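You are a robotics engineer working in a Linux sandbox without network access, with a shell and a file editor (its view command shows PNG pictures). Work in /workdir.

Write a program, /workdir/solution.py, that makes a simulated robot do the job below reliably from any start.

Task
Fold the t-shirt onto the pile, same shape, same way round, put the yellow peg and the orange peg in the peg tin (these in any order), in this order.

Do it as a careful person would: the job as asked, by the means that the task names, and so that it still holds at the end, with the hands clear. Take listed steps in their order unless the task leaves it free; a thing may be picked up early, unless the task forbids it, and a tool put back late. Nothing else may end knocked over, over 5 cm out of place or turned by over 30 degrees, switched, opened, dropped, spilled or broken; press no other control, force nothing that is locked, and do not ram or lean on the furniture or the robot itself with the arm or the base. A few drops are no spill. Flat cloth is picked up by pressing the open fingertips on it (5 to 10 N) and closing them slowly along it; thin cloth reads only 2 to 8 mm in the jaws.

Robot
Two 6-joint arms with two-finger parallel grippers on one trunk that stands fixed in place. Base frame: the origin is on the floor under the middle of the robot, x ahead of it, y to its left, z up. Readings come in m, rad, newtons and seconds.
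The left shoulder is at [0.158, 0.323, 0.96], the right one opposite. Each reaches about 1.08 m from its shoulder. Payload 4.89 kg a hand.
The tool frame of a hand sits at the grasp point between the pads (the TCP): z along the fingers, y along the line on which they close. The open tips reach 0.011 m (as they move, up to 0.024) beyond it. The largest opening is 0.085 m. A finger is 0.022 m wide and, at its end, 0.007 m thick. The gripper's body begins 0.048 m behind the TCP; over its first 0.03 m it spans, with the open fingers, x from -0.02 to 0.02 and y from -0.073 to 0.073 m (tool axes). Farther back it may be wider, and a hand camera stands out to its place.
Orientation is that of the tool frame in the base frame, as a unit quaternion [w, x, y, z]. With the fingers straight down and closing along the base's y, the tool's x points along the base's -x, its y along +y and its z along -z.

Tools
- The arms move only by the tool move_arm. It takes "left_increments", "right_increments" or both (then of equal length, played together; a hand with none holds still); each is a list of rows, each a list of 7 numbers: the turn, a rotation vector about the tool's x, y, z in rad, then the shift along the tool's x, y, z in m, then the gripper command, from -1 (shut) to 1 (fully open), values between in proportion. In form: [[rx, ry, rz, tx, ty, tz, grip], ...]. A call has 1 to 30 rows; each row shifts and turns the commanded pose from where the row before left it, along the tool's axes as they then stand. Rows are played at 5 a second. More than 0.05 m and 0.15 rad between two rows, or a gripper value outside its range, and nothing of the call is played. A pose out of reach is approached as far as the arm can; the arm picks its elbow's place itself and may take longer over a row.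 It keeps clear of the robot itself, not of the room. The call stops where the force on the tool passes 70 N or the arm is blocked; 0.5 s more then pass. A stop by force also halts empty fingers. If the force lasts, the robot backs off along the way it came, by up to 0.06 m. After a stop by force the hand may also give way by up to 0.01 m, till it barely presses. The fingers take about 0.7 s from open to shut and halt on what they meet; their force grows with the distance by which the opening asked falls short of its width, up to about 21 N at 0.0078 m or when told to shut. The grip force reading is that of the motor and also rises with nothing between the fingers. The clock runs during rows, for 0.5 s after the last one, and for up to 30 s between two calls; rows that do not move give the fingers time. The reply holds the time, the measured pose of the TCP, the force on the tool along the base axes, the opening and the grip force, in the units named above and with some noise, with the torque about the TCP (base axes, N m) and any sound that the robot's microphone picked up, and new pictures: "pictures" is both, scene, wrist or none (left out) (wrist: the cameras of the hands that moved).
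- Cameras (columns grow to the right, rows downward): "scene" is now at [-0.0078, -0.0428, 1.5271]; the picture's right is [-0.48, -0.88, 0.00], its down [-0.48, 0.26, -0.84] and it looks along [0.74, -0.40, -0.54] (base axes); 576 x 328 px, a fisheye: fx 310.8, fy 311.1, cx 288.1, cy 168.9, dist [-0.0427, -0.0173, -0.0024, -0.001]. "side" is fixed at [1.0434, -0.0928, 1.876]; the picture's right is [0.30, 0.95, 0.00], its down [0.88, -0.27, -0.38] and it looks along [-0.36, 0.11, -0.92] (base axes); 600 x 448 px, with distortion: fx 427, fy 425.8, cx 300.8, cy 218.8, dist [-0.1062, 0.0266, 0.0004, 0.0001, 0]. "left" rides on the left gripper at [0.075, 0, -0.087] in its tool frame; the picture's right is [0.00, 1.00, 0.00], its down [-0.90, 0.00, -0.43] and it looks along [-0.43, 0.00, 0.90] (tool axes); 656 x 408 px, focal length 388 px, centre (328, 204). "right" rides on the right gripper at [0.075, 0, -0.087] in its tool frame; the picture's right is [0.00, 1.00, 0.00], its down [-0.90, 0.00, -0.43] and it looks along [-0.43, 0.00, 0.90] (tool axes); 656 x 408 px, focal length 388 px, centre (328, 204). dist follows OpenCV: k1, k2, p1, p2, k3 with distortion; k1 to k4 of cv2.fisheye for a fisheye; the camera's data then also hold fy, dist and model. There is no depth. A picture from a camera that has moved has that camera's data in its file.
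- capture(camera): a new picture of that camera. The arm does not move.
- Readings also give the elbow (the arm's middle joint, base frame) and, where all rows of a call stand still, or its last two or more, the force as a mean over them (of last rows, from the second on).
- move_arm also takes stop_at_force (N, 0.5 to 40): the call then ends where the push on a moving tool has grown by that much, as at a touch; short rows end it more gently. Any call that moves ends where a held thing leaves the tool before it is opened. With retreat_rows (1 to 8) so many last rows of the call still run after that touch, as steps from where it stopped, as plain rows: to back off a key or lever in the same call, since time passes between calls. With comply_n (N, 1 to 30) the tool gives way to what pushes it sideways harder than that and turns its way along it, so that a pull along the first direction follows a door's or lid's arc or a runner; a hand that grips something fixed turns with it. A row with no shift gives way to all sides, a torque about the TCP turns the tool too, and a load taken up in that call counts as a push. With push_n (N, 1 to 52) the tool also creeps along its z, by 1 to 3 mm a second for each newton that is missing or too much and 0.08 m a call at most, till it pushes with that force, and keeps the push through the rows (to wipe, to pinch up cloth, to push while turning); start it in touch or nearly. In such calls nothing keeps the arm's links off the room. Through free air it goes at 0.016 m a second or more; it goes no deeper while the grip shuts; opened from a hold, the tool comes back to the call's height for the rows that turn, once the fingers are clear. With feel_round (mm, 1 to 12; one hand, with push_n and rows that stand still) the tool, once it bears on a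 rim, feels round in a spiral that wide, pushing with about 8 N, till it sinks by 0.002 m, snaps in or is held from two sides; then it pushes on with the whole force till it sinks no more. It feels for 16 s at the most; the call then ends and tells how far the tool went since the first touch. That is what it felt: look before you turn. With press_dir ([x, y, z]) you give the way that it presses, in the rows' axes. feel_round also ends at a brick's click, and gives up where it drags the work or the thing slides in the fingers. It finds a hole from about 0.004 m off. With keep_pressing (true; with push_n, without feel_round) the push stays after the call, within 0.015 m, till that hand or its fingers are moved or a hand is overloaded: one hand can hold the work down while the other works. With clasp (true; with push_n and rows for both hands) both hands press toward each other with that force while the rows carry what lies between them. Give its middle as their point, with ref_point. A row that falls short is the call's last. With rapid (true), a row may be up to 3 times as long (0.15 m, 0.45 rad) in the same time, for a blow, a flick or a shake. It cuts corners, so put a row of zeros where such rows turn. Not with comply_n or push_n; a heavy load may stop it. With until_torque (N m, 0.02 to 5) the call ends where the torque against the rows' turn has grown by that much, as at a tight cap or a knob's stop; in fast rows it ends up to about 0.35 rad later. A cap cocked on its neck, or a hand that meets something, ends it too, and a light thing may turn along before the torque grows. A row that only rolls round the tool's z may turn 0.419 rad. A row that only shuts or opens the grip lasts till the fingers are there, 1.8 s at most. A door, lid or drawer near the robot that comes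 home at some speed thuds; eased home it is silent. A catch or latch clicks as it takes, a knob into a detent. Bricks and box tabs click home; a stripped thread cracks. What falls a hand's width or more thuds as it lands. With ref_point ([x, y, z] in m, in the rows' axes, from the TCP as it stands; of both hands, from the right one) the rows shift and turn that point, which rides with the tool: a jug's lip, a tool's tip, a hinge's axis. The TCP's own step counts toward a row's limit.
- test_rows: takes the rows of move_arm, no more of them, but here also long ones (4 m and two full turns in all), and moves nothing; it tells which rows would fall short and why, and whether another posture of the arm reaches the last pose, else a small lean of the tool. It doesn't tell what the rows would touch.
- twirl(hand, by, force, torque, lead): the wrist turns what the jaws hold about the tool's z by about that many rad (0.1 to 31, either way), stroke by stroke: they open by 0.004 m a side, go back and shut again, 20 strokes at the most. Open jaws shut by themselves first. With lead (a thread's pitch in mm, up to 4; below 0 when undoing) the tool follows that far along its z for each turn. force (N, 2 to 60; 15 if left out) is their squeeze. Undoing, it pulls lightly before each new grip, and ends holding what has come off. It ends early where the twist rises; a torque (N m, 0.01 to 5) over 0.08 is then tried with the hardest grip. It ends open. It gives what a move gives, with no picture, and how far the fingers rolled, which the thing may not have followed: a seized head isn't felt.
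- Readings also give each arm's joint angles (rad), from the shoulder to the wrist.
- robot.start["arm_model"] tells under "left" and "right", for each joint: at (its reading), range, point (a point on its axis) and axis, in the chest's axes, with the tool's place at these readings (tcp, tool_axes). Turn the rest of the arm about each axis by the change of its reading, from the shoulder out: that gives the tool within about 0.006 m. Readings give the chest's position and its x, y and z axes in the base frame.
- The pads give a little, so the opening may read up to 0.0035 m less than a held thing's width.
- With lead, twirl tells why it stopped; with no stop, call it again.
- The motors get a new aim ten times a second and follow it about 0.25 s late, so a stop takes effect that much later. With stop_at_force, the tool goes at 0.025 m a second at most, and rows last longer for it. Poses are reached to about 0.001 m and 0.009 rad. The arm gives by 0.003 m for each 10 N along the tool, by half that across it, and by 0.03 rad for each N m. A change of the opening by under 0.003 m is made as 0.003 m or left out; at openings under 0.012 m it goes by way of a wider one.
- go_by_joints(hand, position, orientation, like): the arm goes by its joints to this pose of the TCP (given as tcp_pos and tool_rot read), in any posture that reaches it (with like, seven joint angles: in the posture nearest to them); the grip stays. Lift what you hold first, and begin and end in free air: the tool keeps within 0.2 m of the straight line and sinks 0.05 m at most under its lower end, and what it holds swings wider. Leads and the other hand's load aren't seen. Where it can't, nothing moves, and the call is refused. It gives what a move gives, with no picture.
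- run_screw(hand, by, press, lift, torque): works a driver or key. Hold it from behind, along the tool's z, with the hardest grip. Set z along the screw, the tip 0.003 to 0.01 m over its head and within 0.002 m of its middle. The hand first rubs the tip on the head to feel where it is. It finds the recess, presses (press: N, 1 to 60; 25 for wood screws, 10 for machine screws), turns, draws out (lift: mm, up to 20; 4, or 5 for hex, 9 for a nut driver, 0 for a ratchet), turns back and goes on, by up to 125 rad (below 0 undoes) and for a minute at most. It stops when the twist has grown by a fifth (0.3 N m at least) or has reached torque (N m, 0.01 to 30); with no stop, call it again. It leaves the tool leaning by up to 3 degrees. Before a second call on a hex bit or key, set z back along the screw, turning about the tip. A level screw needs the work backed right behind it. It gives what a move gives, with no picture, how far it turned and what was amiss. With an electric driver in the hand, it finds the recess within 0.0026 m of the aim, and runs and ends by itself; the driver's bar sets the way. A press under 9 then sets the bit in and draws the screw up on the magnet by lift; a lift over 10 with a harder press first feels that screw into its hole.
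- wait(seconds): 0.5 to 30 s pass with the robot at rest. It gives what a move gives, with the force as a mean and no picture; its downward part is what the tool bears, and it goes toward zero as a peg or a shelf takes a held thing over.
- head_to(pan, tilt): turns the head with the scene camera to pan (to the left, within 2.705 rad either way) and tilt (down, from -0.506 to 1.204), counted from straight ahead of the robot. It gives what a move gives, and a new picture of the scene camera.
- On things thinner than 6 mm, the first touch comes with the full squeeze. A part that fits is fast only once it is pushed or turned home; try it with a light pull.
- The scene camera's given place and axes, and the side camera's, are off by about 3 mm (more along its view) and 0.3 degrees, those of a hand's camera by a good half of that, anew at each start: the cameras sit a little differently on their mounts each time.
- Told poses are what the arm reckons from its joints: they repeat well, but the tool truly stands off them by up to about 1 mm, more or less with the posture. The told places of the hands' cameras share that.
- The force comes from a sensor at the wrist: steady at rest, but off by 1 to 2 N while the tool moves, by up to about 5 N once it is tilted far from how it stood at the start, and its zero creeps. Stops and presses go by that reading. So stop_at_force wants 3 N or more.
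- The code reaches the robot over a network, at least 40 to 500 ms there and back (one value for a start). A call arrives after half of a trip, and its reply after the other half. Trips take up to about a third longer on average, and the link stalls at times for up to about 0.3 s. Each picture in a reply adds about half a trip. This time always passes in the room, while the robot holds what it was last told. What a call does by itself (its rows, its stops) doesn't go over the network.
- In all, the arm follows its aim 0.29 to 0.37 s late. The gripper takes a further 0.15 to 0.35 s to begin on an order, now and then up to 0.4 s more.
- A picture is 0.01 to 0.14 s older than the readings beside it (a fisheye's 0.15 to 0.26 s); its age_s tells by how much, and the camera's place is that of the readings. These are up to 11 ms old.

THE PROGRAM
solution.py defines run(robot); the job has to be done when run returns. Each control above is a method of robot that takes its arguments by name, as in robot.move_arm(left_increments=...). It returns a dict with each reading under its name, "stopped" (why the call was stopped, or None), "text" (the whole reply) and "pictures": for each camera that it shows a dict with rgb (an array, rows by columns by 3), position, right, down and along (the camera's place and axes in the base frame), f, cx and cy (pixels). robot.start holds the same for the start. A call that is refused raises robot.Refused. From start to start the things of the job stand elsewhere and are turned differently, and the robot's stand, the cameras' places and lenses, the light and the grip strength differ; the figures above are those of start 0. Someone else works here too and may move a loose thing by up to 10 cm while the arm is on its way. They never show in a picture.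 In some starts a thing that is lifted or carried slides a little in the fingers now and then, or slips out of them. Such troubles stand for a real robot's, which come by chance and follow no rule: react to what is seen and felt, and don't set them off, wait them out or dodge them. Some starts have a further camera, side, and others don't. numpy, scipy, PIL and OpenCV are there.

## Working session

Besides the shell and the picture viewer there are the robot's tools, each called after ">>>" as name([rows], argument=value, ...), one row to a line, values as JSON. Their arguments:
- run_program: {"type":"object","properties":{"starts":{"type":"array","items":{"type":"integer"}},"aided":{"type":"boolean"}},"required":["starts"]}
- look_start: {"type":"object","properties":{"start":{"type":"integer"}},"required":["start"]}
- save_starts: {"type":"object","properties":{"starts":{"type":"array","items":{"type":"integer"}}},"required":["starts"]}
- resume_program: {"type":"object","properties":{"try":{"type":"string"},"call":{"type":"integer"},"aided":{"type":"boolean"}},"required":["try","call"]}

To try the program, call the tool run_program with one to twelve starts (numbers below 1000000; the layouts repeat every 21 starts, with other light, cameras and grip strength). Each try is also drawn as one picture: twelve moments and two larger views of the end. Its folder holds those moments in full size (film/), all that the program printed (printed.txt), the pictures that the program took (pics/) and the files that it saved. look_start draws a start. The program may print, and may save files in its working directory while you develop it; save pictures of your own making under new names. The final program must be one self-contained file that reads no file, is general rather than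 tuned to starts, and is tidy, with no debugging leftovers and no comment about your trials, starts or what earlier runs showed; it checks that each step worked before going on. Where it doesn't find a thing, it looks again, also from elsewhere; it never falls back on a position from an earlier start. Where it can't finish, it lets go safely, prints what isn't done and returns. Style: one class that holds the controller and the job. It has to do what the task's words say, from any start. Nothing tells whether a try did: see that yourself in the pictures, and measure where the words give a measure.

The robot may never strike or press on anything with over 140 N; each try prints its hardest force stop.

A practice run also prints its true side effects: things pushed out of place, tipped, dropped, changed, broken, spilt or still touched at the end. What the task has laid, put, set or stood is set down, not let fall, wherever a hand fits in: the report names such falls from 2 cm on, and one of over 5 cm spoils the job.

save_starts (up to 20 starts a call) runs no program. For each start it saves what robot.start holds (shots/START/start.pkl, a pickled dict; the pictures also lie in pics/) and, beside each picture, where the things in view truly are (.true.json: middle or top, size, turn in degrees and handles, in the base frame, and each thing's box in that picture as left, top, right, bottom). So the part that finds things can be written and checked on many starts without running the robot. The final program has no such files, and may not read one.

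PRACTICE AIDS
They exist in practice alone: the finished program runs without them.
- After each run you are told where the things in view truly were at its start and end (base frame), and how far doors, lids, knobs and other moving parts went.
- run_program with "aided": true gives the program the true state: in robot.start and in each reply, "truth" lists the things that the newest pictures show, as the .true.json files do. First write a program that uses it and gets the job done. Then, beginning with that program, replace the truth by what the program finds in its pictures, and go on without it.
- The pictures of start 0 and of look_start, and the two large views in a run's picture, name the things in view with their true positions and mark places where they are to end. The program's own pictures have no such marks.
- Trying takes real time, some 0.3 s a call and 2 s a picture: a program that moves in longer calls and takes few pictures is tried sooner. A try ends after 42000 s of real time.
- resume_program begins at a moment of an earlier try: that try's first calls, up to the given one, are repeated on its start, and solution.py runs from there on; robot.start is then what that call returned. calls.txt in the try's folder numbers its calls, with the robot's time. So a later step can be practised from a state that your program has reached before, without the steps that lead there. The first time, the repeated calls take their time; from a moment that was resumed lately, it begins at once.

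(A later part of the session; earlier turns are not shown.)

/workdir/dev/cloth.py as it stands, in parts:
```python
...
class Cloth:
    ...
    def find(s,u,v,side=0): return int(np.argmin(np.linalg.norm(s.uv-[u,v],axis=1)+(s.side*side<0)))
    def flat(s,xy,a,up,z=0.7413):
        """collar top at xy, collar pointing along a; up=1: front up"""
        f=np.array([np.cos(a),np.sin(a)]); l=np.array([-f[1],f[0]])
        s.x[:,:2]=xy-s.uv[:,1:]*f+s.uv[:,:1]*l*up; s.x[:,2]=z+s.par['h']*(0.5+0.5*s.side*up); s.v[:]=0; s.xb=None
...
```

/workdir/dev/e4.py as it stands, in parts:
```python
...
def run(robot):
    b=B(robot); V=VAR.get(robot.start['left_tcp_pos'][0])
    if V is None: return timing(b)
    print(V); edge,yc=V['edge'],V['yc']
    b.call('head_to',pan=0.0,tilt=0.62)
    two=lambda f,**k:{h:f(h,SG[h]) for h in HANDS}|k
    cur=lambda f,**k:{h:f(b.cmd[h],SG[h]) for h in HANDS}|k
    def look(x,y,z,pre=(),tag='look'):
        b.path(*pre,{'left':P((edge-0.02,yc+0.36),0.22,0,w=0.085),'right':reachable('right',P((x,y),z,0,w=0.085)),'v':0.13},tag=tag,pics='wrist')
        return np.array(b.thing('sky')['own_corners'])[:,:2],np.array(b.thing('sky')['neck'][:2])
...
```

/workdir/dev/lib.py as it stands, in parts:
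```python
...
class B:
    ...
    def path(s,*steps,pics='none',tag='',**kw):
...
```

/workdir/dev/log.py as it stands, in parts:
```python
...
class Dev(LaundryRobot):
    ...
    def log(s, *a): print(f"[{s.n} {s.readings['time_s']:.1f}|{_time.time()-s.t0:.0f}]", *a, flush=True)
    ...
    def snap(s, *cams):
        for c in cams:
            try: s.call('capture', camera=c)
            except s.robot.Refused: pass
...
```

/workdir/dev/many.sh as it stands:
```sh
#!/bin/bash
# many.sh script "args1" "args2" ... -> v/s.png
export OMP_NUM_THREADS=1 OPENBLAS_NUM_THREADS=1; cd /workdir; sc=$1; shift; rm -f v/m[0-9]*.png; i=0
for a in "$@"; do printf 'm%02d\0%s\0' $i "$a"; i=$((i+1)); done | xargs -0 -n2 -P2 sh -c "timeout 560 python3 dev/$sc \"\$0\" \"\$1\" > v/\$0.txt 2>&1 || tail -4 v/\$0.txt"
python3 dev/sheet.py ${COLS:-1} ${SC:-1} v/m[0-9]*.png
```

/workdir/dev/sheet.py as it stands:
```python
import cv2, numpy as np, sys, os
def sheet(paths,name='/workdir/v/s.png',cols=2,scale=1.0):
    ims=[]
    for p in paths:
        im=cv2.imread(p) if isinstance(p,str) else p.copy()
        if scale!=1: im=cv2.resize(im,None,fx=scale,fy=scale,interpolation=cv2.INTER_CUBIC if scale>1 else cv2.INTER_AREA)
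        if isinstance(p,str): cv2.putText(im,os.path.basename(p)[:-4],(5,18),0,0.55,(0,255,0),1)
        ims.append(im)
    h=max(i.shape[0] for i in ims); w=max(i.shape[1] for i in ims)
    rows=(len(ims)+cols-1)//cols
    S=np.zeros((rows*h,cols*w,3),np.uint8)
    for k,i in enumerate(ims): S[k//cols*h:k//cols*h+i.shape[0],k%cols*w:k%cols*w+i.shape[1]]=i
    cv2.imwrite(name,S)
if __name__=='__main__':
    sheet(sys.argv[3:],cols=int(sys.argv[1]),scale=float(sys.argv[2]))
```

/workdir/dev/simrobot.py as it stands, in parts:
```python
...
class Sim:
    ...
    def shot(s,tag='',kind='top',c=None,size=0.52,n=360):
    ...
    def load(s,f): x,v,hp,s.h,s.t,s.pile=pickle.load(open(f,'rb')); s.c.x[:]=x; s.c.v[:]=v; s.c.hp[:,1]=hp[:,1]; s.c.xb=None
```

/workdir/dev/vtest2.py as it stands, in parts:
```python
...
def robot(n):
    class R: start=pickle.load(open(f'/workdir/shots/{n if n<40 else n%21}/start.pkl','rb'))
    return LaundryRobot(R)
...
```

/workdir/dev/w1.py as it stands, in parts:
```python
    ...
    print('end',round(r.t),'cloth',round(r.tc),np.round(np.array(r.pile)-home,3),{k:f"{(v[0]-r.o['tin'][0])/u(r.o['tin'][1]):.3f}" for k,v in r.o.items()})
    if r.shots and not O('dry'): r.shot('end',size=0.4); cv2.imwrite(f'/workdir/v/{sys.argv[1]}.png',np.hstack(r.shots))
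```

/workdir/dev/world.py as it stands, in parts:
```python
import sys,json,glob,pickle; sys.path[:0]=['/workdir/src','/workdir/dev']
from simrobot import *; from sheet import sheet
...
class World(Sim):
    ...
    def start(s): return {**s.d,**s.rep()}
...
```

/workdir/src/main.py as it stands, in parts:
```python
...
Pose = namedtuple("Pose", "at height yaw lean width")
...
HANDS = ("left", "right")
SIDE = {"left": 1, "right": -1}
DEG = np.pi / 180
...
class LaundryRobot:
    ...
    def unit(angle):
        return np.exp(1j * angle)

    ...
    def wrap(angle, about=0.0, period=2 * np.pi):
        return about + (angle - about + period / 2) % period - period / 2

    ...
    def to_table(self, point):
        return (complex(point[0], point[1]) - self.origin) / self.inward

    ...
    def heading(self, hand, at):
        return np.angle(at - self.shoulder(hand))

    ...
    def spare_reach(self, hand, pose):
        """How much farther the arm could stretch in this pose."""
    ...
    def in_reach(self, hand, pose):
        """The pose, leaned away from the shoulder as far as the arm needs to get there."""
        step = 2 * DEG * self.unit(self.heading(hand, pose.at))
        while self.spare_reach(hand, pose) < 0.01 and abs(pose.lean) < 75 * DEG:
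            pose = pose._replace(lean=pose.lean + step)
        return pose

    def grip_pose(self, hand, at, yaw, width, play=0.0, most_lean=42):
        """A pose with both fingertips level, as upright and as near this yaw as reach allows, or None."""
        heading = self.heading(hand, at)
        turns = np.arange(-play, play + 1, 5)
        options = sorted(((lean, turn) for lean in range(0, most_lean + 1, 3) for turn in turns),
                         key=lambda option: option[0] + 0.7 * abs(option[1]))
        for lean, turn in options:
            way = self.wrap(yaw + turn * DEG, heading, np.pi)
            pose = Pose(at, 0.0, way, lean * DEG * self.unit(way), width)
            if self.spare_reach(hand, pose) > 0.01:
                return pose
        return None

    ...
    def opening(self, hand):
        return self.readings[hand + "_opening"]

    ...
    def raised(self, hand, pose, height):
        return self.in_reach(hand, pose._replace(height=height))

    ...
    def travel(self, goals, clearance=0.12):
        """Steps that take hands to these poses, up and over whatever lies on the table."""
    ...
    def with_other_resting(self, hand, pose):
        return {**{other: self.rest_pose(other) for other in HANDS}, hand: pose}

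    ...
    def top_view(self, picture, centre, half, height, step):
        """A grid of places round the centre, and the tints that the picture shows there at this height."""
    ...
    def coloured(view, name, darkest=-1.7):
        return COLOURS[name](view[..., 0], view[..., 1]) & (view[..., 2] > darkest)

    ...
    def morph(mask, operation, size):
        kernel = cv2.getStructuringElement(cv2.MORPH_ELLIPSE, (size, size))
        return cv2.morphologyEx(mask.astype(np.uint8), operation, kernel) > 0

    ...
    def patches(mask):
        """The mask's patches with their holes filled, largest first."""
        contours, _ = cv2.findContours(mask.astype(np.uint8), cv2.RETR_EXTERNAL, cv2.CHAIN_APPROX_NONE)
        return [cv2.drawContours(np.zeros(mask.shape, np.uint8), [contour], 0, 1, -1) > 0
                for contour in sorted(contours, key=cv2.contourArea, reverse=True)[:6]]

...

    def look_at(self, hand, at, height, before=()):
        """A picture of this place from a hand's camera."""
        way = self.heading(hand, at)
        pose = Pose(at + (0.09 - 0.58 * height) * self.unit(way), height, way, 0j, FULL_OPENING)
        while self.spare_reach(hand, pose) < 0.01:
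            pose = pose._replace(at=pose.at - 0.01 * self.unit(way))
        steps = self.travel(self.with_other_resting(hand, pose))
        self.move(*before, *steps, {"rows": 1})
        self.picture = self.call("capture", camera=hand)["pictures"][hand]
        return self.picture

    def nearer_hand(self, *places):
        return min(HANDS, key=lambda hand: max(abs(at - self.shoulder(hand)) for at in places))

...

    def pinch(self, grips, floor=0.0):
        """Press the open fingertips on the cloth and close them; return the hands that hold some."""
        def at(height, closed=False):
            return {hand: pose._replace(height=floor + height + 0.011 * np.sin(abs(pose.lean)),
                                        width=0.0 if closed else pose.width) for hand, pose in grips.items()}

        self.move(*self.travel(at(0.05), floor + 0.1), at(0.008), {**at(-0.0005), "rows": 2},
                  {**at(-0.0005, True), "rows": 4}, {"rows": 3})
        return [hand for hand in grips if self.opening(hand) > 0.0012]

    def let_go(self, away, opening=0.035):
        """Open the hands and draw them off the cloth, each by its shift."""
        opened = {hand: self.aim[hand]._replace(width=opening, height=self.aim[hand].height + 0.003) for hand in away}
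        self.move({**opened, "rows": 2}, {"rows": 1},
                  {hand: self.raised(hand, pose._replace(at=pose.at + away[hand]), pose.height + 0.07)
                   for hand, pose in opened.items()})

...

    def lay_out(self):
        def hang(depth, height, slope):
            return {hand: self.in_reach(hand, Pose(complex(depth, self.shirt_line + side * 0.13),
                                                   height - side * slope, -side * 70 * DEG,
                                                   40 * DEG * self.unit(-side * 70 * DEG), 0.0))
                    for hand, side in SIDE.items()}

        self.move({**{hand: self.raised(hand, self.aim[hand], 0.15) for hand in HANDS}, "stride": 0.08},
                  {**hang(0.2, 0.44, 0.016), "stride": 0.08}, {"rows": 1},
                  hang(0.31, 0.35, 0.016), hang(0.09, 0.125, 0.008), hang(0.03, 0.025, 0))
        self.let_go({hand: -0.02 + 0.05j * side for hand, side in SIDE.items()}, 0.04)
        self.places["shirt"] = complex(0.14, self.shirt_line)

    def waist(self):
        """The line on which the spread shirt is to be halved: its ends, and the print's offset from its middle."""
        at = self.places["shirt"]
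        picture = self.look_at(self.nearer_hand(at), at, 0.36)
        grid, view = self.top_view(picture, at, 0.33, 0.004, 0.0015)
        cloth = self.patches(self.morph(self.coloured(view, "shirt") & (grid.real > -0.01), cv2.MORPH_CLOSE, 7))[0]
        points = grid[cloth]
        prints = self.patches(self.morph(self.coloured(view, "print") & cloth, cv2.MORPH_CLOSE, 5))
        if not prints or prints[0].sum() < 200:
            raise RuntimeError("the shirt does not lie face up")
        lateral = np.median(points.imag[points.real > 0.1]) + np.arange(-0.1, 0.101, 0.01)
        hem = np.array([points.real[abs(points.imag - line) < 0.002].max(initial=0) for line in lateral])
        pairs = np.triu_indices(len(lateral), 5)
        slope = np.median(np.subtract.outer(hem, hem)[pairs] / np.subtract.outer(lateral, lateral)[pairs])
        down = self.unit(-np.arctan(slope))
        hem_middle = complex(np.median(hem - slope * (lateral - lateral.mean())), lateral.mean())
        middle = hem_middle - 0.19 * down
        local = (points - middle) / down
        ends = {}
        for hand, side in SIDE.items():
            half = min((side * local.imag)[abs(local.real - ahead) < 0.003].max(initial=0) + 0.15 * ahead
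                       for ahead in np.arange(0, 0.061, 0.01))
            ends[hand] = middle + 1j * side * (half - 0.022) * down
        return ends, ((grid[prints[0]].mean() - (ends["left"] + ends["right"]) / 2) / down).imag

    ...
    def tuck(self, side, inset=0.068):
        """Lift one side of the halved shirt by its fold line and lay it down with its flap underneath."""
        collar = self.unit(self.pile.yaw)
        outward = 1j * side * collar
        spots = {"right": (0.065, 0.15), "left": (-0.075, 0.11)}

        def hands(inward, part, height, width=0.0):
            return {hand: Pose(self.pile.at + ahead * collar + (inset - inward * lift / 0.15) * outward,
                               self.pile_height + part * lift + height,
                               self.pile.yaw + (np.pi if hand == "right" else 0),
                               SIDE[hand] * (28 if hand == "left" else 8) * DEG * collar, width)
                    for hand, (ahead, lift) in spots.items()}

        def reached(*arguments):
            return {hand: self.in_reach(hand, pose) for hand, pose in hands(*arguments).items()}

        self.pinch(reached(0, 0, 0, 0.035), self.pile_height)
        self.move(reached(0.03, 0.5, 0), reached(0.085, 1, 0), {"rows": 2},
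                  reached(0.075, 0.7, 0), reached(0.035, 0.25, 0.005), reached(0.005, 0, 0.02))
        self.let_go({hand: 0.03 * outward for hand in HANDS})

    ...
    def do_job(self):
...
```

```bash
cd /workdir; python - <<'E'
s=open('src/main.py').read()
def rep(a,b):
    global s
    assert s.count(a)==1,a
    s=s.replace(a,b)
def between(a,b,new):
    global s
    i=s.index(a); j=s.index(b,i); s=s[:i]+new+s[j:]
between('''    def pinch(self''','''    def let_go''','''    def holds_cloth(self, hand):
        return self.opening(hand) > 0.0012

    def pinch(self, grips, floor=0.0):
        """Press the open fingertips on the cloth and close them, till both hands hold some."""
        middle = np.mean([pose.at for pose in grips.values()])

        def at(height, closed=False):
            return {hand: pose._replace(height=floor + height + 0.011 * np.sin(abs(pose.lean)),
                                        width=0.0 if closed else pose.width) for hand, pose in grips.items()}

        approach = self.travel(at(0.05), floor + 0.1)
        for depth in (0.0005, 0.0015, 0.0025):
            self.move(*approach, at(0.008), {**at(-depth), "rows": 2}, {**at(-depth, True), "rows": 4}, {"rows": 3})
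            grips = {hand: pose._replace(at=pose.at + 0.008 * self.unit(np.angle(middle - pose.at)))
                     for hand, pose in grips.items() if not self.holds_cloth(hand)}
            if not grips:
                return
            approach = [at(0.03, True), {**at(0.03), "rows": 2}]
        raise RuntimeError("the fingers got no hold of the shirt")

''')
between('''    def lay_out(self''','''    def waist''','''    def lay_out(self):
        """Swing the hanging shirt out over the table and draw it down toward the edge."""
        def hang(depth, height, slope=0.016, stride=0.048):
            poses = {hand: Pose(complex(depth, self.shirt_line + side * 0.13), height - side * slope,
                                -side * 70 * DEG, 40 * DEG * self.unit(-side * 70 * DEG), 0.0)
                     for hand, side in SIDE.items()}
            return {**{hand: self.in_reach(hand, pose) for hand, pose in poses.items()}, "stride": stride}

        self.move({**{hand: self.raised(hand, self.aim[hand], 0.15) for hand in HANDS}, "stride": 0.08},
                  hang(0.1, 0.4, stride=0.08), hang(0.0, 0.46, stride=0.08), {"rows": 1})
        self.move(hang(0.28, 0.43, stride=0.14), hang(0.21, 0.26, stride=0.12), hang(0.07, 0.1, 0.008, 0.07),
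                  hang(-0.03, 0.03, 0))
        self.let_go({hand: -0.02 + 0.05j * side for hand, side in SIDE.items()}, 0.04)
        self.places["shirt"] = complex(0.15, self.shirt_line - 0.03)

''')
rep('''        picture = self.look_at(self.nearer_hand(at), at, 0.36)
        grid, view = self.top_view(picture, at, 0.33, 0.004, 0.0015)
        cloth = self.patches(self.morph(self.coloured(view, "shirt") & (grid.real > -0.01), cv2.MORPH_CLOSE, 7))[0]
''','''        picture = self.look_at(self.nearer_hand(at), at, 0.42, way=0.0)
        grid, view = self.top_view(picture, at, 0.33, 0.004, 0.0015)
        cloth = self.patches(self.morph(self.coloured(view, "shirt") & (grid.real > -0.04), cv2.MORPH_CLOSE, 7))[0]
''')
rep('''    def look_at(self, hand, at, height, before=()):
        """A picture of this place from a hand's camera."""
        way = self.heading(hand, at)
''','''    def look_at(self, hand, at, height, way=None):
        """A picture of this place from a hand's camera."""
        way = self.heading(hand, at) if way is None else way
''')
rep('''        steps = self.travel(self.with_other_resting(hand, pose))
        self.move(*before, *steps, {"rows": 1})''','''        self.move(*self.travel(self.with_other_resting(hand, pose)), {"rows": 1})''')
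open('src/main.py','w').write(s)
E
cat > dev/r2.py <<'E'
VAR={0:dict(),3:dict(),9:dict(),13:dict(),14:dict(),19:dict(inset=0.06),8:dict(inset=0.06),1:dict(inset=0.075),4:dict(swing=0),11:dict(swing=0),16:dict(swing=0,inset=0.075),20:dict(swing=0,inset=0.06)}
class Try(Dev):
    film=False
    def call(s,control,**k):
        if s.film and control=='move_arm': k['pictures']='scene'
        return super().call(control,**k)
    def move(s,*st,**k):
        r=super().move(*st,**k)
        if r['stopped'] and s.film: s.snap('left','right','side'); raise RuntimeError('stopped')
        return r
    def spread_shirt(s):
        s.V=VAR[KEY[tuple(s.robot.start['left_tcp_pos'])]]; s.log('>> var',s.V,s.pile_spot,s.shirt_line); s.film=True; super().spread_shirt(); s.film=False; s.log('>> spread',s.true('shirt')); s.snap('side')
    def lay_out(self):
        if self.V.get('swing',1): return super().lay_out()
        def hang(depth, height, slope=0.016, stride=0.048):
            poses = {hand: Pose(complex(depth, self.shirt_line + side * 0.13), height - side * slope, -side * 70 * DEG, 40 * DEG * self.unit(-side * 70 * DEG), 0.0) for hand, side in SIDE.items()}
            return {**{hand: self.in_reach(hand, pose) for hand, pose in poses.items()}, "stride": stride}
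        self.move({**{hand: self.raised(hand, self.aim[hand], 0.15) for hand in HANDS}, "stride": 0.08}, hang(0.3, 0.44, stride=0.08), {"rows": 1})
        self.move(hang(0.33, 0.37), hang(0.02, 0.06, 0.008), hang(-0.05, 0.03, 0))
        self.let_go({hand: -0.02 + 0.05j * side for hand, side in SIDE.items()}, 0.04)
        self.places["shirt"] = complex(0.15, self.shirt_line - 0.03)
    def waist(s):
        e,o=super().waist(); s.log('>> waist',e,o,s.true('shirt')); s.film=True; return e,o
    def halve_onto_pile(s): super().halve_onto_pile(); s.log('>> halved',s.true('shirt')); s.snap('side')
    def tuck(s,side): super().tuck(side,s.V.get('inset',0.068)); s.log('>> tucked',s.true('shirt')); s.snap('side')
    def packet_place(s):
        s.film=False; p=super().packet_place(); s.log(f'>> packet {p.at:.3f} {p.yaw/DEG:.0f}',s.true('shirt'),'| pile',s.true('pile')); s.film=not hasattr(s,'packet_offset'); return p
    def slide_pile(s,*a): s.film=False; super().slide_pile(*a)
def run(robot):
    try: Try(robot).do_job()
    except Exception: print(_tb.format_exc())
    print(' '*3000)
E
cat > dev/build.sh <<'E'
#!/bin/bash
cd /workdir; python - <<'P' > /tmp/key.py
import pickle
print('KEY=',{tuple(pickle.load(open(f'shots/{n}/start.pkl','rb'))['left_tcp_pos']):n for n in range(40)})
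P
cat src/main.py dev/log.py /tmp/key.py dev/$1 > solution.py; python -c "import solution; print(len(solution.KEY))"
E
chmod +x dev/build.sh; dev/build.sh r2.py
cat > dev/w2.py <<'E'
import sys; sys.path[:0]=['/workdir/dev','/workdir']
from world import *; import solution as S
kw=eval('dict('+sys.argv[2]+')'); MAT={k:kw.pop(k) for k in list(kw) if k in('ell','mu','mut','h','drag','fric','quad','seam','ks','kc','L')}; O=kw.get
r=World(O('n',3),O('pa',0),**MAT); DEG=S.DEG; S.KEY[tuple(r.start['left_tcp_pos'])]=O('n',3)
cap=r.capture
def capture(camera):
    if camera=='side': r.shot('',size=0.5); raise r.Refused
    return cap(camera)
r.capture=capture
class T(S.Try):
    def move(s,*steps,**o):
        for st in steps:
            for h in HANDS:
                if h in st:
                    p=st[h]; sp=s.spare_reach(h,p); q=p.yaw-s.heading(h,p.at)
                    if sp<0.004 or abs(q)>2.95 or abs(p.lean)>55*DEG: print(f'  ? {h} at {p.at:.2f} z{p.height:.2f} spare {sp:.3f} q6 {q/DEG:.0f} lean {abs(p.lean)/DEG:.0f}')
        return super().move(*steps,**o)
    def true(s,n): return ''
    def pinch(s,G,*a):
        if r.heap is not None:
            r.heap=None; r.cloth=True; s.e=r.edge; r.edge=0; r.c.flat((s.e-0.05,s.shirt_line),np.pi,1); r.run(0.2)
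            pt=lambda u,v:s.to_table(r.c.x[r.c.find(u,v)]); G={'left':S.Pose(pt(-0.075,0.03),0,-70*DEG,0j,0.04),'right':S.Pose(pt(0.19,0.1),0,70*DEG,0j,0.04)}
            super().pinch(G); mv=s.move
            def m2(*st,**o): del s.move; x=mv(*st); r.edge=s.e; return x
            s.move=m2
        else: super().pinch(G,*a)
try: T(r).do_job()
finally:
    r.shot('end',size=0.4); cv2.imwrite(f'/workdir/v/{sys.argv[1]}.png',np.hstack(r.shots))
E
dev/many.sh w2.py "n=13,pa=10" "n=4,pa=0,ell=0.013,kc=0.02"; grep -hE '\?|>> (waist|packet|var)|Error' v/m0[01].txt | cut -c1-200
```

```text
40
  File "/workdir/solution.py", line 885, in spread_shirt
    s.V=VAR[KEY[tuple(s.robot.start['left_tcp_pos'])]]; s.log('>> var',s.V,s.pile_spot,s.shirt_line); s.film=True; super().spread_shirt(); s.film=False; s.log('>> spread',s.true('shirt')); s.snap('side')
            ~~~^^^^^^^^^^^^^^^^^^^^^^^^^^^^^^^^^^^^^^
KeyError: (0.8849349652366882, 0.48819625151529644, 0.9499913680655684)
  File "/workdir/solution.py", line 885, in spread_shirt
    s.V=VAR[KEY[tuple(s.robot.start['left_tcp_pos'])]]; s.log('>> var',s.V,s.pile_spot,s.shirt_line); s.film=True; super().spread_shirt(); s.film=False; s.log('>> spread',s.true('shirt')); s.snap('side')
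            ~~~^^^^^^^^^^^^^^^^^^^^^^^^^^^^^^^^^^^^^^
KeyError: (0.7700143316273735, 0.4198691284220896, 0.9499913680655684)
    s.V=VAR[KEY[tuple(s.robot.start['left_tcp_pos'])]]; s.log('>> var',s.V,s.pile_spot,s.shirt_line); s.film=True; super().spread_shirt(); s.film=False; s.log('>> spread',s.true('shirt')); s.snap('sid
KeyError: (0.8849349652366882, 0.48819625151529644, 0.9499913680655684)
    s.V=VAR[KEY[tuple(s.robot.start['left_tcp_pos'])]]; s.log('>> var',s.V,s.pile_spot,s.shirt_line); s.film=True; super().spread_shirt(); s.film=False; s.log('>> spread',s.true('shirt')); s.snap('sid
KeyError: (0.7700143316273735, 0.4198691284220896, 0.9499913680655684)
```

View /workdir/v/s.png

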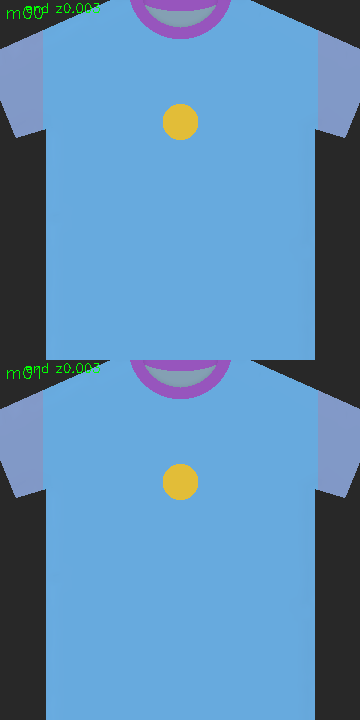

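```bash
cd /workdir; sed -i "s/s.V=VAR\[KEY\[tuple(s.robot.start\['left_tcp_pos'\])\]\]/s.V=VAR.get(s.key(),{})/" dev/r2.py
cat >> dev/log.py <<'E'
    def key(s): return KEY[min(KEY, key=lambda k: np.linalg.norm(np.subtract(k, s.robot.start['left_tcp_pos'])))]
E
sed -i "s/; S.KEY\[tuple(r.start\['left_tcp_pos'\])\]=O('n',3)//; s/^    def true(s,n): return ''/    def true(s,n): return ''\n    def key(s): return O('n',3)/" dev/w2.py; dev/build.sh r2.py
dev/many.sh w2.py "n=13,pa=10" "n=4,pa=0,ell=0.013,kc=0.02"; grep -hE '\?|>> (waist|packet|var)|Error' v/m0[01].txt | cut -c1-200
```

```text
40
[32 45.0|1] >> var {} Place(at=(0.11-0.1150000000000111j), yaw=-1.5707963267948966) 0.2049999999999889
  ? right at 0.28+0.07j z0.45 spare -0.020 q6 43 lean 76
  ? right at 0.32-0.46j z0.01 spare -0.003 q6 -35 lean 25
[50 79.3|53] >> waist {'left': np.complex128(0.16517779037940072+0.32524199187942515j), 'right': np.complex128(0.09066577166214704+0.08994088014072998j)} 0.00020589782899490145 
  ? right at 0.09+0.09j z0.05 spare -0.012 q6 -141 lean 0
  ? right at 0.09+0.09j z0.01 spare -0.008 q6 -141 lean 0
  ? right at 0.09+0.09j z-0.00 spare -0.008 q6 -141 lean 0
  ? right at 0.09+0.09j z-0.00 spare -0.008 q6 -141 lean 0
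[56 95.4|78] >> packet 0.112-0.127j 3  | pile 
[61 106.0|101] >> packet 0.098-0.126j 93  | pile 
[66 116.2|121] >> packet 0.111-0.127j 92  | pile 
[70 125.1|142] >> packet 0.182-0.310j 7  | pile 
[74 132.6|158] >> packet 0.220-0.472j 10  | pile 
[32 43.2|1] >> var {'swing': 0} Place(at=(0.11-0.19000000000001105j), yaw=-1.5707963267948966) 0.12999999999998896
  ? right at 0.30-0.00j z0.46 spare 0.010 q6 46 lean 65
  ? right at 0.33-0.00j z0.39 spare 0.012 q6 47 lean 70
[50 75.9|50] >> waist {'left': np.complex128(0.14385847680067723+0.2568990811408176j), 'right': np.complex128(0.06841604683262553+0.016358000083261465j)} -0.0016154751821212726 
[56 92.0|74] >> packet 0.121-0.194j 2  | pile 
[61 102.6|95] >> packet 0.099-0.188j 92  | pile 
[66 113.2|115] >> packet 0.112-0.191j 87  | pile 
[70 121.9|133] >> packet 0.205-0.464j 176  | pile 
```

View /workdir/v/s.png

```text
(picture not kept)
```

```bash
cd /workdir; python - <<'E'
s=open('src/main.py').read()
def rep(a,b):
    global s
    assert s.count(a)==1,a
    s=s.replace(a,b)
rep('''        middle = np.mean([pose.at for pose in grips.values()])
''','''        middle = np.mean([pose.at for pose in grips.values()])
        grips = {hand: self.level_in_reach(hand, pose._replace(height=floor + 0.05)) for hand, pose in grips.items()}
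''')
rep('''    def grip_pose(self''','''    def level_in_reach(self, hand, pose):
        """The pose brought into reach, first by the lean that keeps both fingertips level."""
        step = 2 * DEG * self.unit(self.wrap(pose.yaw, self.heading(hand, pose.at), np.pi))
        while self.spare_reach(hand, pose) < 0.01 and abs(pose.lean + step) < 38 * DEG:
            pose = pose._replace(lean=pose.lean + step)
        return self.in_reach(hand, pose)

    def grip_pose(self''')
rep('''        self.pinch(reached(0, 0, 0, 0.035), self.pile_height)''','''        self.pinch(hands(0, 0, 0, 0.035), self.pile_height)''')
rep('''            return {hand: self.in_reach(hand, pose) for hand, pose in hands(*arguments).items()}''','''            return {hand: self.level_in_reach(hand, pose) for hand, pose in hands(*arguments).items()}''')
rep('''        self.move({**{hand: self.raised(hand, self.aim[hand], 0.15) for hand in HANDS}, "stride": 0.08},
                  hang(0.1, 0.4, stride=0.08), hang(0.0, 0.46, stride=0.08), {"rows": 1})
        self.move(hang(0.28, 0.43, stride=0.14), hang(0.21, 0.26, stride=0.12),''','''        far = next((depth for depth in np.arange(0.28, 0.2, -0.01) if abs(hang(depth, 0.43)["right"].lean) < 62 * DEG), 0.2)
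        self.move({**{hand: self.raised(hand, self.aim[hand], 0.15) for hand in HANDS}, "stride": 0.08},
                  hang(0.1, 0.4, stride=0.08), hang(far - 0.28, 0.46, stride=0.08), {"rows": 1})
        self.move(hang(far, 0.43, stride=0.14), hang(far - 0.05, 0.26, stride=0.12),''')
open('src/main.py','w').write(s)
E
dev/build.sh r2.py; for a in "dry=1,n=13,pa=10" "dry=1,n=0,pa=17"; do timeout 140 python dev/w1.py x "$a" 2>&1 | grep -E '\?|end|Error'; done
```

```text
40
  ? push_pile right at 0.32-0.45j z0.01 spare -0.006 q6 -38 lean 25
end 66 cloth 0 [-0.109  0.359 -1.77 ] {'tin': '-0.000-0.000j', 'yellow': '0.090-0.090j', 'orange': '-0.090-0.091j'}
    span = ends["left"] - ends["right"]
TypeError: string indices must be integers, not 'str'
end 65 cloth 0 [-0.104  0.42  -1.887] {'tin': '-0.000+0.000j', 'yellow': '-0.090-0.129j', 'orange': '-0.089-0.230j'}
    span = ends["left"] - ends["right"]
TypeError: string indices must be integers, not 'str'
```

>>> run_program(starts=[0,3,9,13,14,19,8,1,4,11,16,20], aided=true)

```text
start 0: the program ran to its end; ended at 264 s after 114 calls; force stops 0; side effects: none; picture: runs/009_start0/film.png
truly, at the start (base frame, m): sky blue t-shirt middle [0.887, -0.328, 0.766], its own corners (two of the hem, then the upper outer ends) [[0.903, -0.338, 0.741], [0.883, -0.274, 0.741], [0.87, -0.234, 0.745], [0.934, -0.414, 0.741]], the middle of its top edge [0.914, -0.216, 0.741], 24% lying open; yellow peg middle [1.012, 0.033, 0.748], turned 162.0 degrees; peg tin top [0.823, 0.038, 0.744], turned -107.0 degrees; orange peg middle [0.934, 0.26, 0.748], turned 30.0 degrees
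truly, at the end (base frame, m): sky blue t-shirt middle [0.943, -0.574, 0.8], its own corners (two of the hem, then the upper outer ends) [[0.993, -0.55, 0.79], [1.005, -0.574, 0.809], [0.999, -0.599, 0.782], [0.973, -0.493, 0.787]], the middle of its top edge [1.05, -0.539, 0.777], 23% lying open; yellow peg middle [0.824, 0.064, 0.752], turned 71.0 degrees; peg tin top [0.83, 0.036, 0.744], turned -107.0 degrees; orange peg middle [0.842, 0.022, 0.752], turned -108.0 degrees

start 3: the program ran to its end; ended at 115 s after 59 calls; force stops 0; side effects: gal tee on the floor; gal pile was pushed out of place; picture: runs/009_start3/film.png
truly, at the start (base frame, m): sky blue t-shirt middle [0.895, -0.098, 0.766], its own corners (two of the hem, then the upper outer ends) [[0.913, -0.103, 0.741], [0.874, -0.048, 0.741], [0.849, -0.014, 0.745], [0.967, -0.165, 0.741]], the middle of its top edge [0.884, 0.017, 0.741], 24% lying open; yellow peg middle [0.865, 0.452, 0.748], turned 115.0 degrees; peg tin top [0.791, 0.293, 0.744], turned -105.0 degrees; orange peg middle [0.902, 0.266, 0.748], turned -40.0 degrees; peg tin middle [0.791, 0.293, 0.76], turned -105.0 degrees
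truly, at the end (base frame, m): sky blue t-shirt middle [0.751, 0.116, 0.017], its own corners (two of the hem, then the upper outer ends) [[0.745, 0.097, 0.04], [0.749, 0.305, 0.026], [0.81, 0.274, 0.001], [0.736, -0.121, 0.001]], the middle of its top edge [0.744, 0.052, 0.002], 33% lying open; yellow peg middle [0.898, 0.46, 0.748], turned -179.0 degrees; peg tin top [0.785, 0.4, 0.744], turned 180.0 degrees; orange peg middle [0.958, 0.38, 0.748], turned -1.0 degrees

start 9: the program ran to its end; ended at 23 s after 15 calls; force stops 0; side effects: none; picture: runs/009_start9/film.png
truly, at the start (base frame, m): sky blue t-shirt middle [0.554, -0.524, 0.766], its own corners (two of the hem, then the upper outer ends) [[0.566, -0.539, 0.741], [0.568, -0.473, 0.741], [0.568, -0.43, 0.745], [0.571, -0.622, 0.741]], the middle of its top edge [0.615, -0.427, 0.741], 24% lying open; yellow peg middle [1.036, -0.305, 0.748], turned -161.0 degrees; peg tin top [0.706, -0.243, 0.744], turned -132.0 degrees; orange peg middle [0.709, -0.406, 0.748], turned 11.0 degrees; peg tin middle [0.706, -0.243, 0.76], turned -132.0 degrees; folded red t-shirt middle [0.323, -0.804, 0.771], turned -160.0 degrees; folded white t-shirt middle [0.317, -0.801, 0.75], turned -162.0 degrees
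truly, at the end (base frame, m): sky blue t-shirt middle [0.554, -0.524, 0.766], its own corners (two of the hem, then the upper outer ends) [[0.566, -0.539, 0.741], [0.568, -0.473, 0.741], [0.568, -0.43, 0.745], [0.571, -0.622, 0.741]], the middle of its top edge [0.615, -0.427, 0.741], 24% lying open; yellow peg middle [1.036, -0.305, 0.748], turned -161.0 degrees; peg tin top [0.706, -0.243, 0.744], turned -132.0 degrees; orange peg middle [0.709, -0.406, 0.748], turned 11.0 degrees; peg tin middle [0.706, -0.243, 0.76], turned -132.0 degrees

start 13: the program ran to its end; ended at 133 s after 59 calls; force stops 0; side effects: gal pile was pushed out of place; picture: runs/009_start13/film.png
truly, at the start (base frame, m): sky blue t-shirt middle [0.953, -0.149, 0.766], its own corners (two of the hem, then the upper outer ends) [[0.97, -0.156, 0.741], [0.938, -0.098, 0.741], [0.916, -0.062, 0.745], [1.017, -0.224, 0.741]], the middle of its top edge [0.955, -0.034, 0.741], 24% lying open; yellow peg middle [0.931, 0.486, 0.748], turned -154.0 degrees; peg tin top [0.912, 0.183, 0.744], turned -112.0 degrees; orange peg middle [0.876, 0.344, 0.748], turned -80.0 degrees
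truly, at the end (base frame, m): sky blue t-shirt middle [0.79, 0.215, 0.692], its own corners (two of the hem, then the upper outer ends) [[0.893, 0.018, 0.742], [0.992, 0.28, 0.744], [0.781, 0.351, 0.764], [0.755, 0.051, 0.539]], the middle of its top edge [0.737, 0.302, 0.549], 48% lying open; yellow peg middle [1.018, 0.55, 0.748], turned 179.0 degrees; peg tin top [0.91, 0.491, 0.744], turned -180.0 degrees; orange peg middle [1.072, 0.474, 0.748], turned 0.0 degrees

start 14: the program ran to its end; ended at 91 s after 52 calls; force stops 0; side effects: gal tee on the floor; gal pile was pushed out of place; picture: runs/009_start14/film.png
truly, at the start (base frame, m): sky blue t-shirt middle [0.793, -0.143, 0.766], its own corners (two of the hem, then the upper outer ends) [[0.808, -0.155, 0.741], [0.796, -0.089, 0.741], [0.787, -0.048, 0.745], [0.83, -0.234, 0.741]], the middle of its top edge [0.832, -0.035, 0.741], 24% lying open; yellow peg middle [0.696, 0.407, 0.748], turned 144.0 degrees; peg tin top [0.817, 0.15, 0.744], turned 33.0 degrees; orange peg middle [0.875, 0.329, 0.748], turned 111.0 degrees; peg tin middle [0.817, 0.15, 0.76], turned 33.0 degrees
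truly, at the end (base frame, m): sky blue t-shirt middle [0.663, 0.025, 0.019], its own corners (two of the hem, then the upper outer ends) [[0.66, -0.062, 0.056], [0.633, 0.13, 0.044], [0.742, 0.197, 0.001], [0.743, -0.133, 0.001]], the middle of its top edge [0.645, 0.005, 0.002], 27% lying open; yellow peg middle [0.696, 0.407, 0.748], turned 144.0 degrees; peg tin top [0.816, 0.325, 0.744], turned 0.0 degrees; orange peg middle [0.942, 0.366, 0.748], turned 179.0 degrees; folded red t-shirt middle [0.712, -0.288, 0.771], turned -174.0 degrees; folded white t-shirt middle [0.715, -0.291, 0.75], turned -174.0 degrees

start 19: the program ran to its end; ended at 98 s after 44 calls; force stops 0; side effects: gal pile was pushed out of place; picture: runs/009_start19/film.png
truly, at the start (base frame, m): sky blue t-shirt middle [0.804, -0.301, 0.766], its own corners (two of the hem, then the upper outer ends) [[0.822, -0.308, 0.741], [0.791, -0.249, 0.741], [0.77, -0.212, 0.745], [0.867, -0.377, 0.741]], the middle of its top edge [0.809, -0.186, 0.741], 24% lying open; yellow peg middle [0.972, 0.296, 0.748], turned -161.0 degrees; peg tin top [0.676, 0.199, 0.744], turned -81.0 degrees; orange peg middle [0.776, 0.07, 0.748], turned 46.0 degrees
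truly, at the end (base frame, m): sky blue t-shirt middle [0.655, 0.054, 0.709], its own corners (two of the hem, then the upper outer ends) [[0.793, -0.128, 0.742], [0.86, 0.144, 0.742], [0.677, 0.172, 0.759], [0.585, -0.123, 0.58]], the middle of its top edge [0.564, 0.122, 0.593], 55% lying open; yellow peg middle [0.972, 0.296, 0.748], turned -161.0 degrees; peg tin top [0.697, 0.322, 0.744], turned 0.0 degrees; orange peg middle [0.826, 0.3, 0.748], turned -1.0 degrees; folded red t-shirt middle [0.717, -0.288, 0.771], turned 178.0 degrees; folded white t-shirt middle [0.716, -0.29, 0.75], turned 177.0 degrees

start 8: the program ran to its end; ended at 90 s after 44 calls; force stops 0; side effects: gal pile was pushed out of place; picture: runs/009_start8/film.png
truly, at the start (base frame, m): sky blue t-shirt middle [0.823, -0.233, 0.766], its own corners (two of the hem, then the upper outer ends) [[0.838, -0.245, 0.741], [0.825, -0.179, 0.741], [0.817, -0.138, 0.745], [0.861, -0.324, 0.741]], the middle of its top edge [0.861, -0.124, 0.741], 24% lying open; yellow peg middle [1.036, 0.203, 0.748], turned -70.0 degrees; peg tin top [0.734, 0.174, 0.744], turned -71.0 degrees; orange peg middle [0.881, 0.199, 0.748], turned -99.0 degrees; peg tin middle [0.734, 0.174, 0.76], turned -71.0 degrees; folded red t-shirt middle [0.84, -0.563, 0.771], turned -101.0 degrees; folded white t-shirt middle [0.836, -0.575, 0.75], turned -104.0 degrees
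truly, at the end (base frame, m): sky blue t-shirt middle [0.703, 0.081, 0.704], its own corners (two of the hem, then the upper outer ends) [[0.814, -0.109, 0.742], [0.917, 0.139, 0.743], [0.699, 0.227, 0.77], [0.653, -0.082, 0.565]], the middle of its top edge [0.637, 0.163, 0.572], 55% lying open; yellow peg middle [1.036, 0.203, 0.748], turned -70.0 degrees; peg tin top [0.745, 0.36, 0.744], turned 0.0 degrees; orange peg middle [0.885, 0.329, 0.748], turned 2.0 degrees; folded red t-shirt middle [0.759, -0.255, 0.771], turned -175.0 degrees

start 1: the program ran to its end; ended at 126 s after 59 calls; force stops 0; side effects: gal pile was pushed out of place; picture: runs/009_start1/film.png
truly, at the start (base frame, m): sky blue t-shirt middle [0.782, -0.306, 0.766], its own corners (two of the hem, then the upper outer ends) [[0.801, -0.311, 0.741], [0.762, -0.256, 0.741], [0.738, -0.222, 0.745], [0.854, -0.374, 0.741]], the middle of its top edge [0.773, -0.191, 0.741], 24% lying open; yellow peg middle [0.676, 0.266, 0.748], turned -65.0 degrees; peg tin top [0.697, 0.089, 0.744], turned -99.0 degrees; orange peg middle [1.034, 0.155, 0.748], turned 164.0 degrees; peg tin middle [0.697, 0.089, 0.76], turned -99.0 degrees
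truly, at the end (base frame, m): sky blue t-shirt middle [0.644, 0.037, 0.699], its own corners (two of the hem, then the upper outer ends) [[0.772, -0.144, 0.742], [0.841, 0.115, 0.742], [0.652, 0.168, 0.764], [0.607, -0.129, 0.555]], the middle of its top edge [0.571, 0.109, 0.563], 50% lying open; yellow peg middle [0.825, 0.291, 0.748], turned -1.0 degrees; peg tin top [0.694, 0.32, 0.744], turned -180.0 degrees; orange peg middle [1.034, 0.155, 0.748], turned 164.0 degrees; folded red t-shirt middle [0.711, -0.285, 0.771], turned 179.0 degrees; folded white t-shirt middle [0.705, -0.291, 0.75], turned 177.0 degrees

start 4: the program ran to its end; ended at 124 s after 55 calls; force stops 0; side effects: gal tee on the floor; gal pile was pushed out of place; picture: runs/009_start4/film.png
truly, at the start (base frame, m): sky blue t-shirt middle [0.882, -0.155, 0.766], its own corners (two of the hem, then the upper outer ends) [[0.901, -0.158, 0.741], [0.856, -0.109, 0.741], [0.827, -0.078, 0.745], [0.962, -0.214, 0.741]], the middle of its top edge [0.858, -0.043, 0.741], 24% lying open; yellow peg middle [0.904, 0.123, 0.748], turned -146.0 degrees; peg tin top [0.795, 0.307, 0.744], turned -81.0 degrees; orange peg middle [0.907, 0.32, 0.748], turned 172.0 degrees; peg tin middle [0.795, 0.307, 0.76], turned -81.0 degrees
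truly, at the end (base frame, m): sky blue t-shirt middle [0.789, 0.111, 0.015], its own corners (two of the hem, then the upper outer ends) [[0.764, 0.071, 0.035], [0.775, 0.285, 0.025], [0.701, 0.254, 0.001], [0.852, -0.084, 0.001]], the middle of its top edge [0.834, 0.099, 0.002], 33% lying open; yellow peg middle [0.958, 0.42, 0.748], turned 179.0 degrees; peg tin top [0.798, 0.4, 0.744], turned 0.0 degrees; orange peg middle [0.897, 0.5, 0.748], turned -179.0 degrees

start 11: the program ran to its end; ended at 86 s after 44 calls; force stops 0; side effects: gal tee on the floor; gal pile was pushed out of place; picture: runs/009_start11/film.png
truly, at the start (base frame, m): sky blue t-shirt middle [0.853, -0.146, 0.766], its own corners (two of the hem, then the upper outer ends) [[0.869, -0.156, 0.741], [0.847, -0.093, 0.741], [0.832, -0.054, 0.745], [0.904, -0.231, 0.741]], the middle of its top edge [0.875, -0.033, 0.741], 24% lying open; yellow peg middle [0.951, 0.327, 0.748], turned 18.0 degrees; peg tin top [0.788, 0.264, 0.744], turned -104.0 degrees; orange peg middle [0.96, 0.134, 0.748], turned 63.0 degrees; peg tin middle [0.788, 0.264, 0.76], turned -104.0 degrees
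truly, at the end (base frame, m): sky blue t-shirt middle [0.731, 0.02, 0.014], its own corners (two of the hem, then the upper outer ends) [[0.653, -0.082, 0.031], [0.65, 0.107, 0.026], [0.757, 0.231, 0.006], [0.82, -0.197, 0.001]], the middle of its top edge [0.772, 0.011, 0.002], 39% lying open; yellow peg middle [0.951, 0.327, 0.748], turned 18.0 degrees; peg tin top [0.791, 0.35, 0.744], turned -180.0 degrees; orange peg middle [0.901, 0.411, 0.748], turned 1.0 degrees; folded red t-shirt middle [0.759, -0.256, 0.771], turned 177.0 degrees

start 16: the program ran to its end; ended at 126 s after 64 calls; force stops 0; side effects: gal tee on the floor; gal pile was pushed out of place; picture: runs/009_start16/film.png
truly, at the start (base frame, m): sky blue t-shirt middle [0.844, -0.356, 0.766], its own corners (two of the hem, then the upper outer ends) [[0.862, -0.362, 0.741], [0.826, -0.306, 0.741], [0.802, -0.271, 0.745], [0.913, -0.427, 0.741]], the middle of its top edge [0.839, -0.241, 0.741], 24% lying open; yellow peg middle [0.901, 0.2, 0.748], turned 66.0 degrees; peg tin top [0.74, 0.153, 0.744], turned -103.0 degrees; orange peg middle [0.935, -0.03, 0.748], turned -109.0 degrees; peg tin middle [0.74, 0.153, 0.76], turned -103.0 degrees; folded red t-shirt middle [0.834, -0.604, 0.771], turned -70.0 degrees; folded white t-shirt middle [0.837, -0.61, 0.75], turned -73.0 degrees
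truly, at the end (base frame, m): sky blue t-shirt middle [0.697, 0.064, 0.019], its own corners (two of the hem, then the upper outer ends) [[0.765, -0.061, 0.009], [0.723, 0.205, 0.039], [0.659, 0.221, 0.001], [0.697, -0.133, 0.001]], the middle of its top edge [0.662, 0.094, 0.001], 30% lying open; yellow peg middle [0.902, 0.326, 0.748], turned 0.0 degrees; peg tin top [0.735, 0.355, 0.744], turned -180.0 degrees; orange peg middle [0.958, 0.406, 0.748], turned 0.0 degrees; folded red t-shirt middle [0.767, -0.259, 0.771], turned -179.0 degrees

start 20: the program ran to its end; ended at 110 s after 58 calls; force stops 0; side effects: gal tee on the floor; gal pile was pushed out of place; picture: runs/009_start20/film.png
truly, at the start (base frame, m): sky blue t-shirt middle [0.777, -0.291, 0.766], its own corners (two of the hem, then the upper outer ends) [[0.791, -0.303, 0.741], [0.78, -0.237, 0.741], [0.772, -0.196, 0.745], [0.813, -0.383, 0.741]], the middle of its top edge [0.817, -0.183, 0.741], 24% lying open; yellow peg middle [0.96, 0.243, 0.748], turned -17.0 degrees; peg tin top [0.682, 0.173, 0.744], turned -102.0 degrees; orange peg middle [0.895, 0.039, 0.748], turned 66.0 degrees; peg tin middle [0.682, 0.173, 0.76], turned -102.0 degrees
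truly, at the end (base frame, m): sky blue t-shirt middle [0.656, 0.026, 0.018], its own corners (two of the hem, then the upper outer ends) [[0.723, -0.072, 0.003], [0.676, 0.192, 0.016], [0.743, 0.198, 0.002], [0.605, -0.191, 0.001]], the middle of its top edge [0.631, 0.017, 0.001], 32% lying open; yellow peg middle [0.964, 0.292, 0.748], turned 1.0 degrees; peg tin top [0.695, 0.313, 0.744], turned 179.0 degrees; orange peg middle [0.85, 0.293, 0.748], turned 178.0 degrees; folded red t-shirt middle [0.716, -0.286, 0.771], turned -175.0 degrees; folded white t-shirt middle [0.714, -0.292, 0.75], turned -176.0 degrees
```

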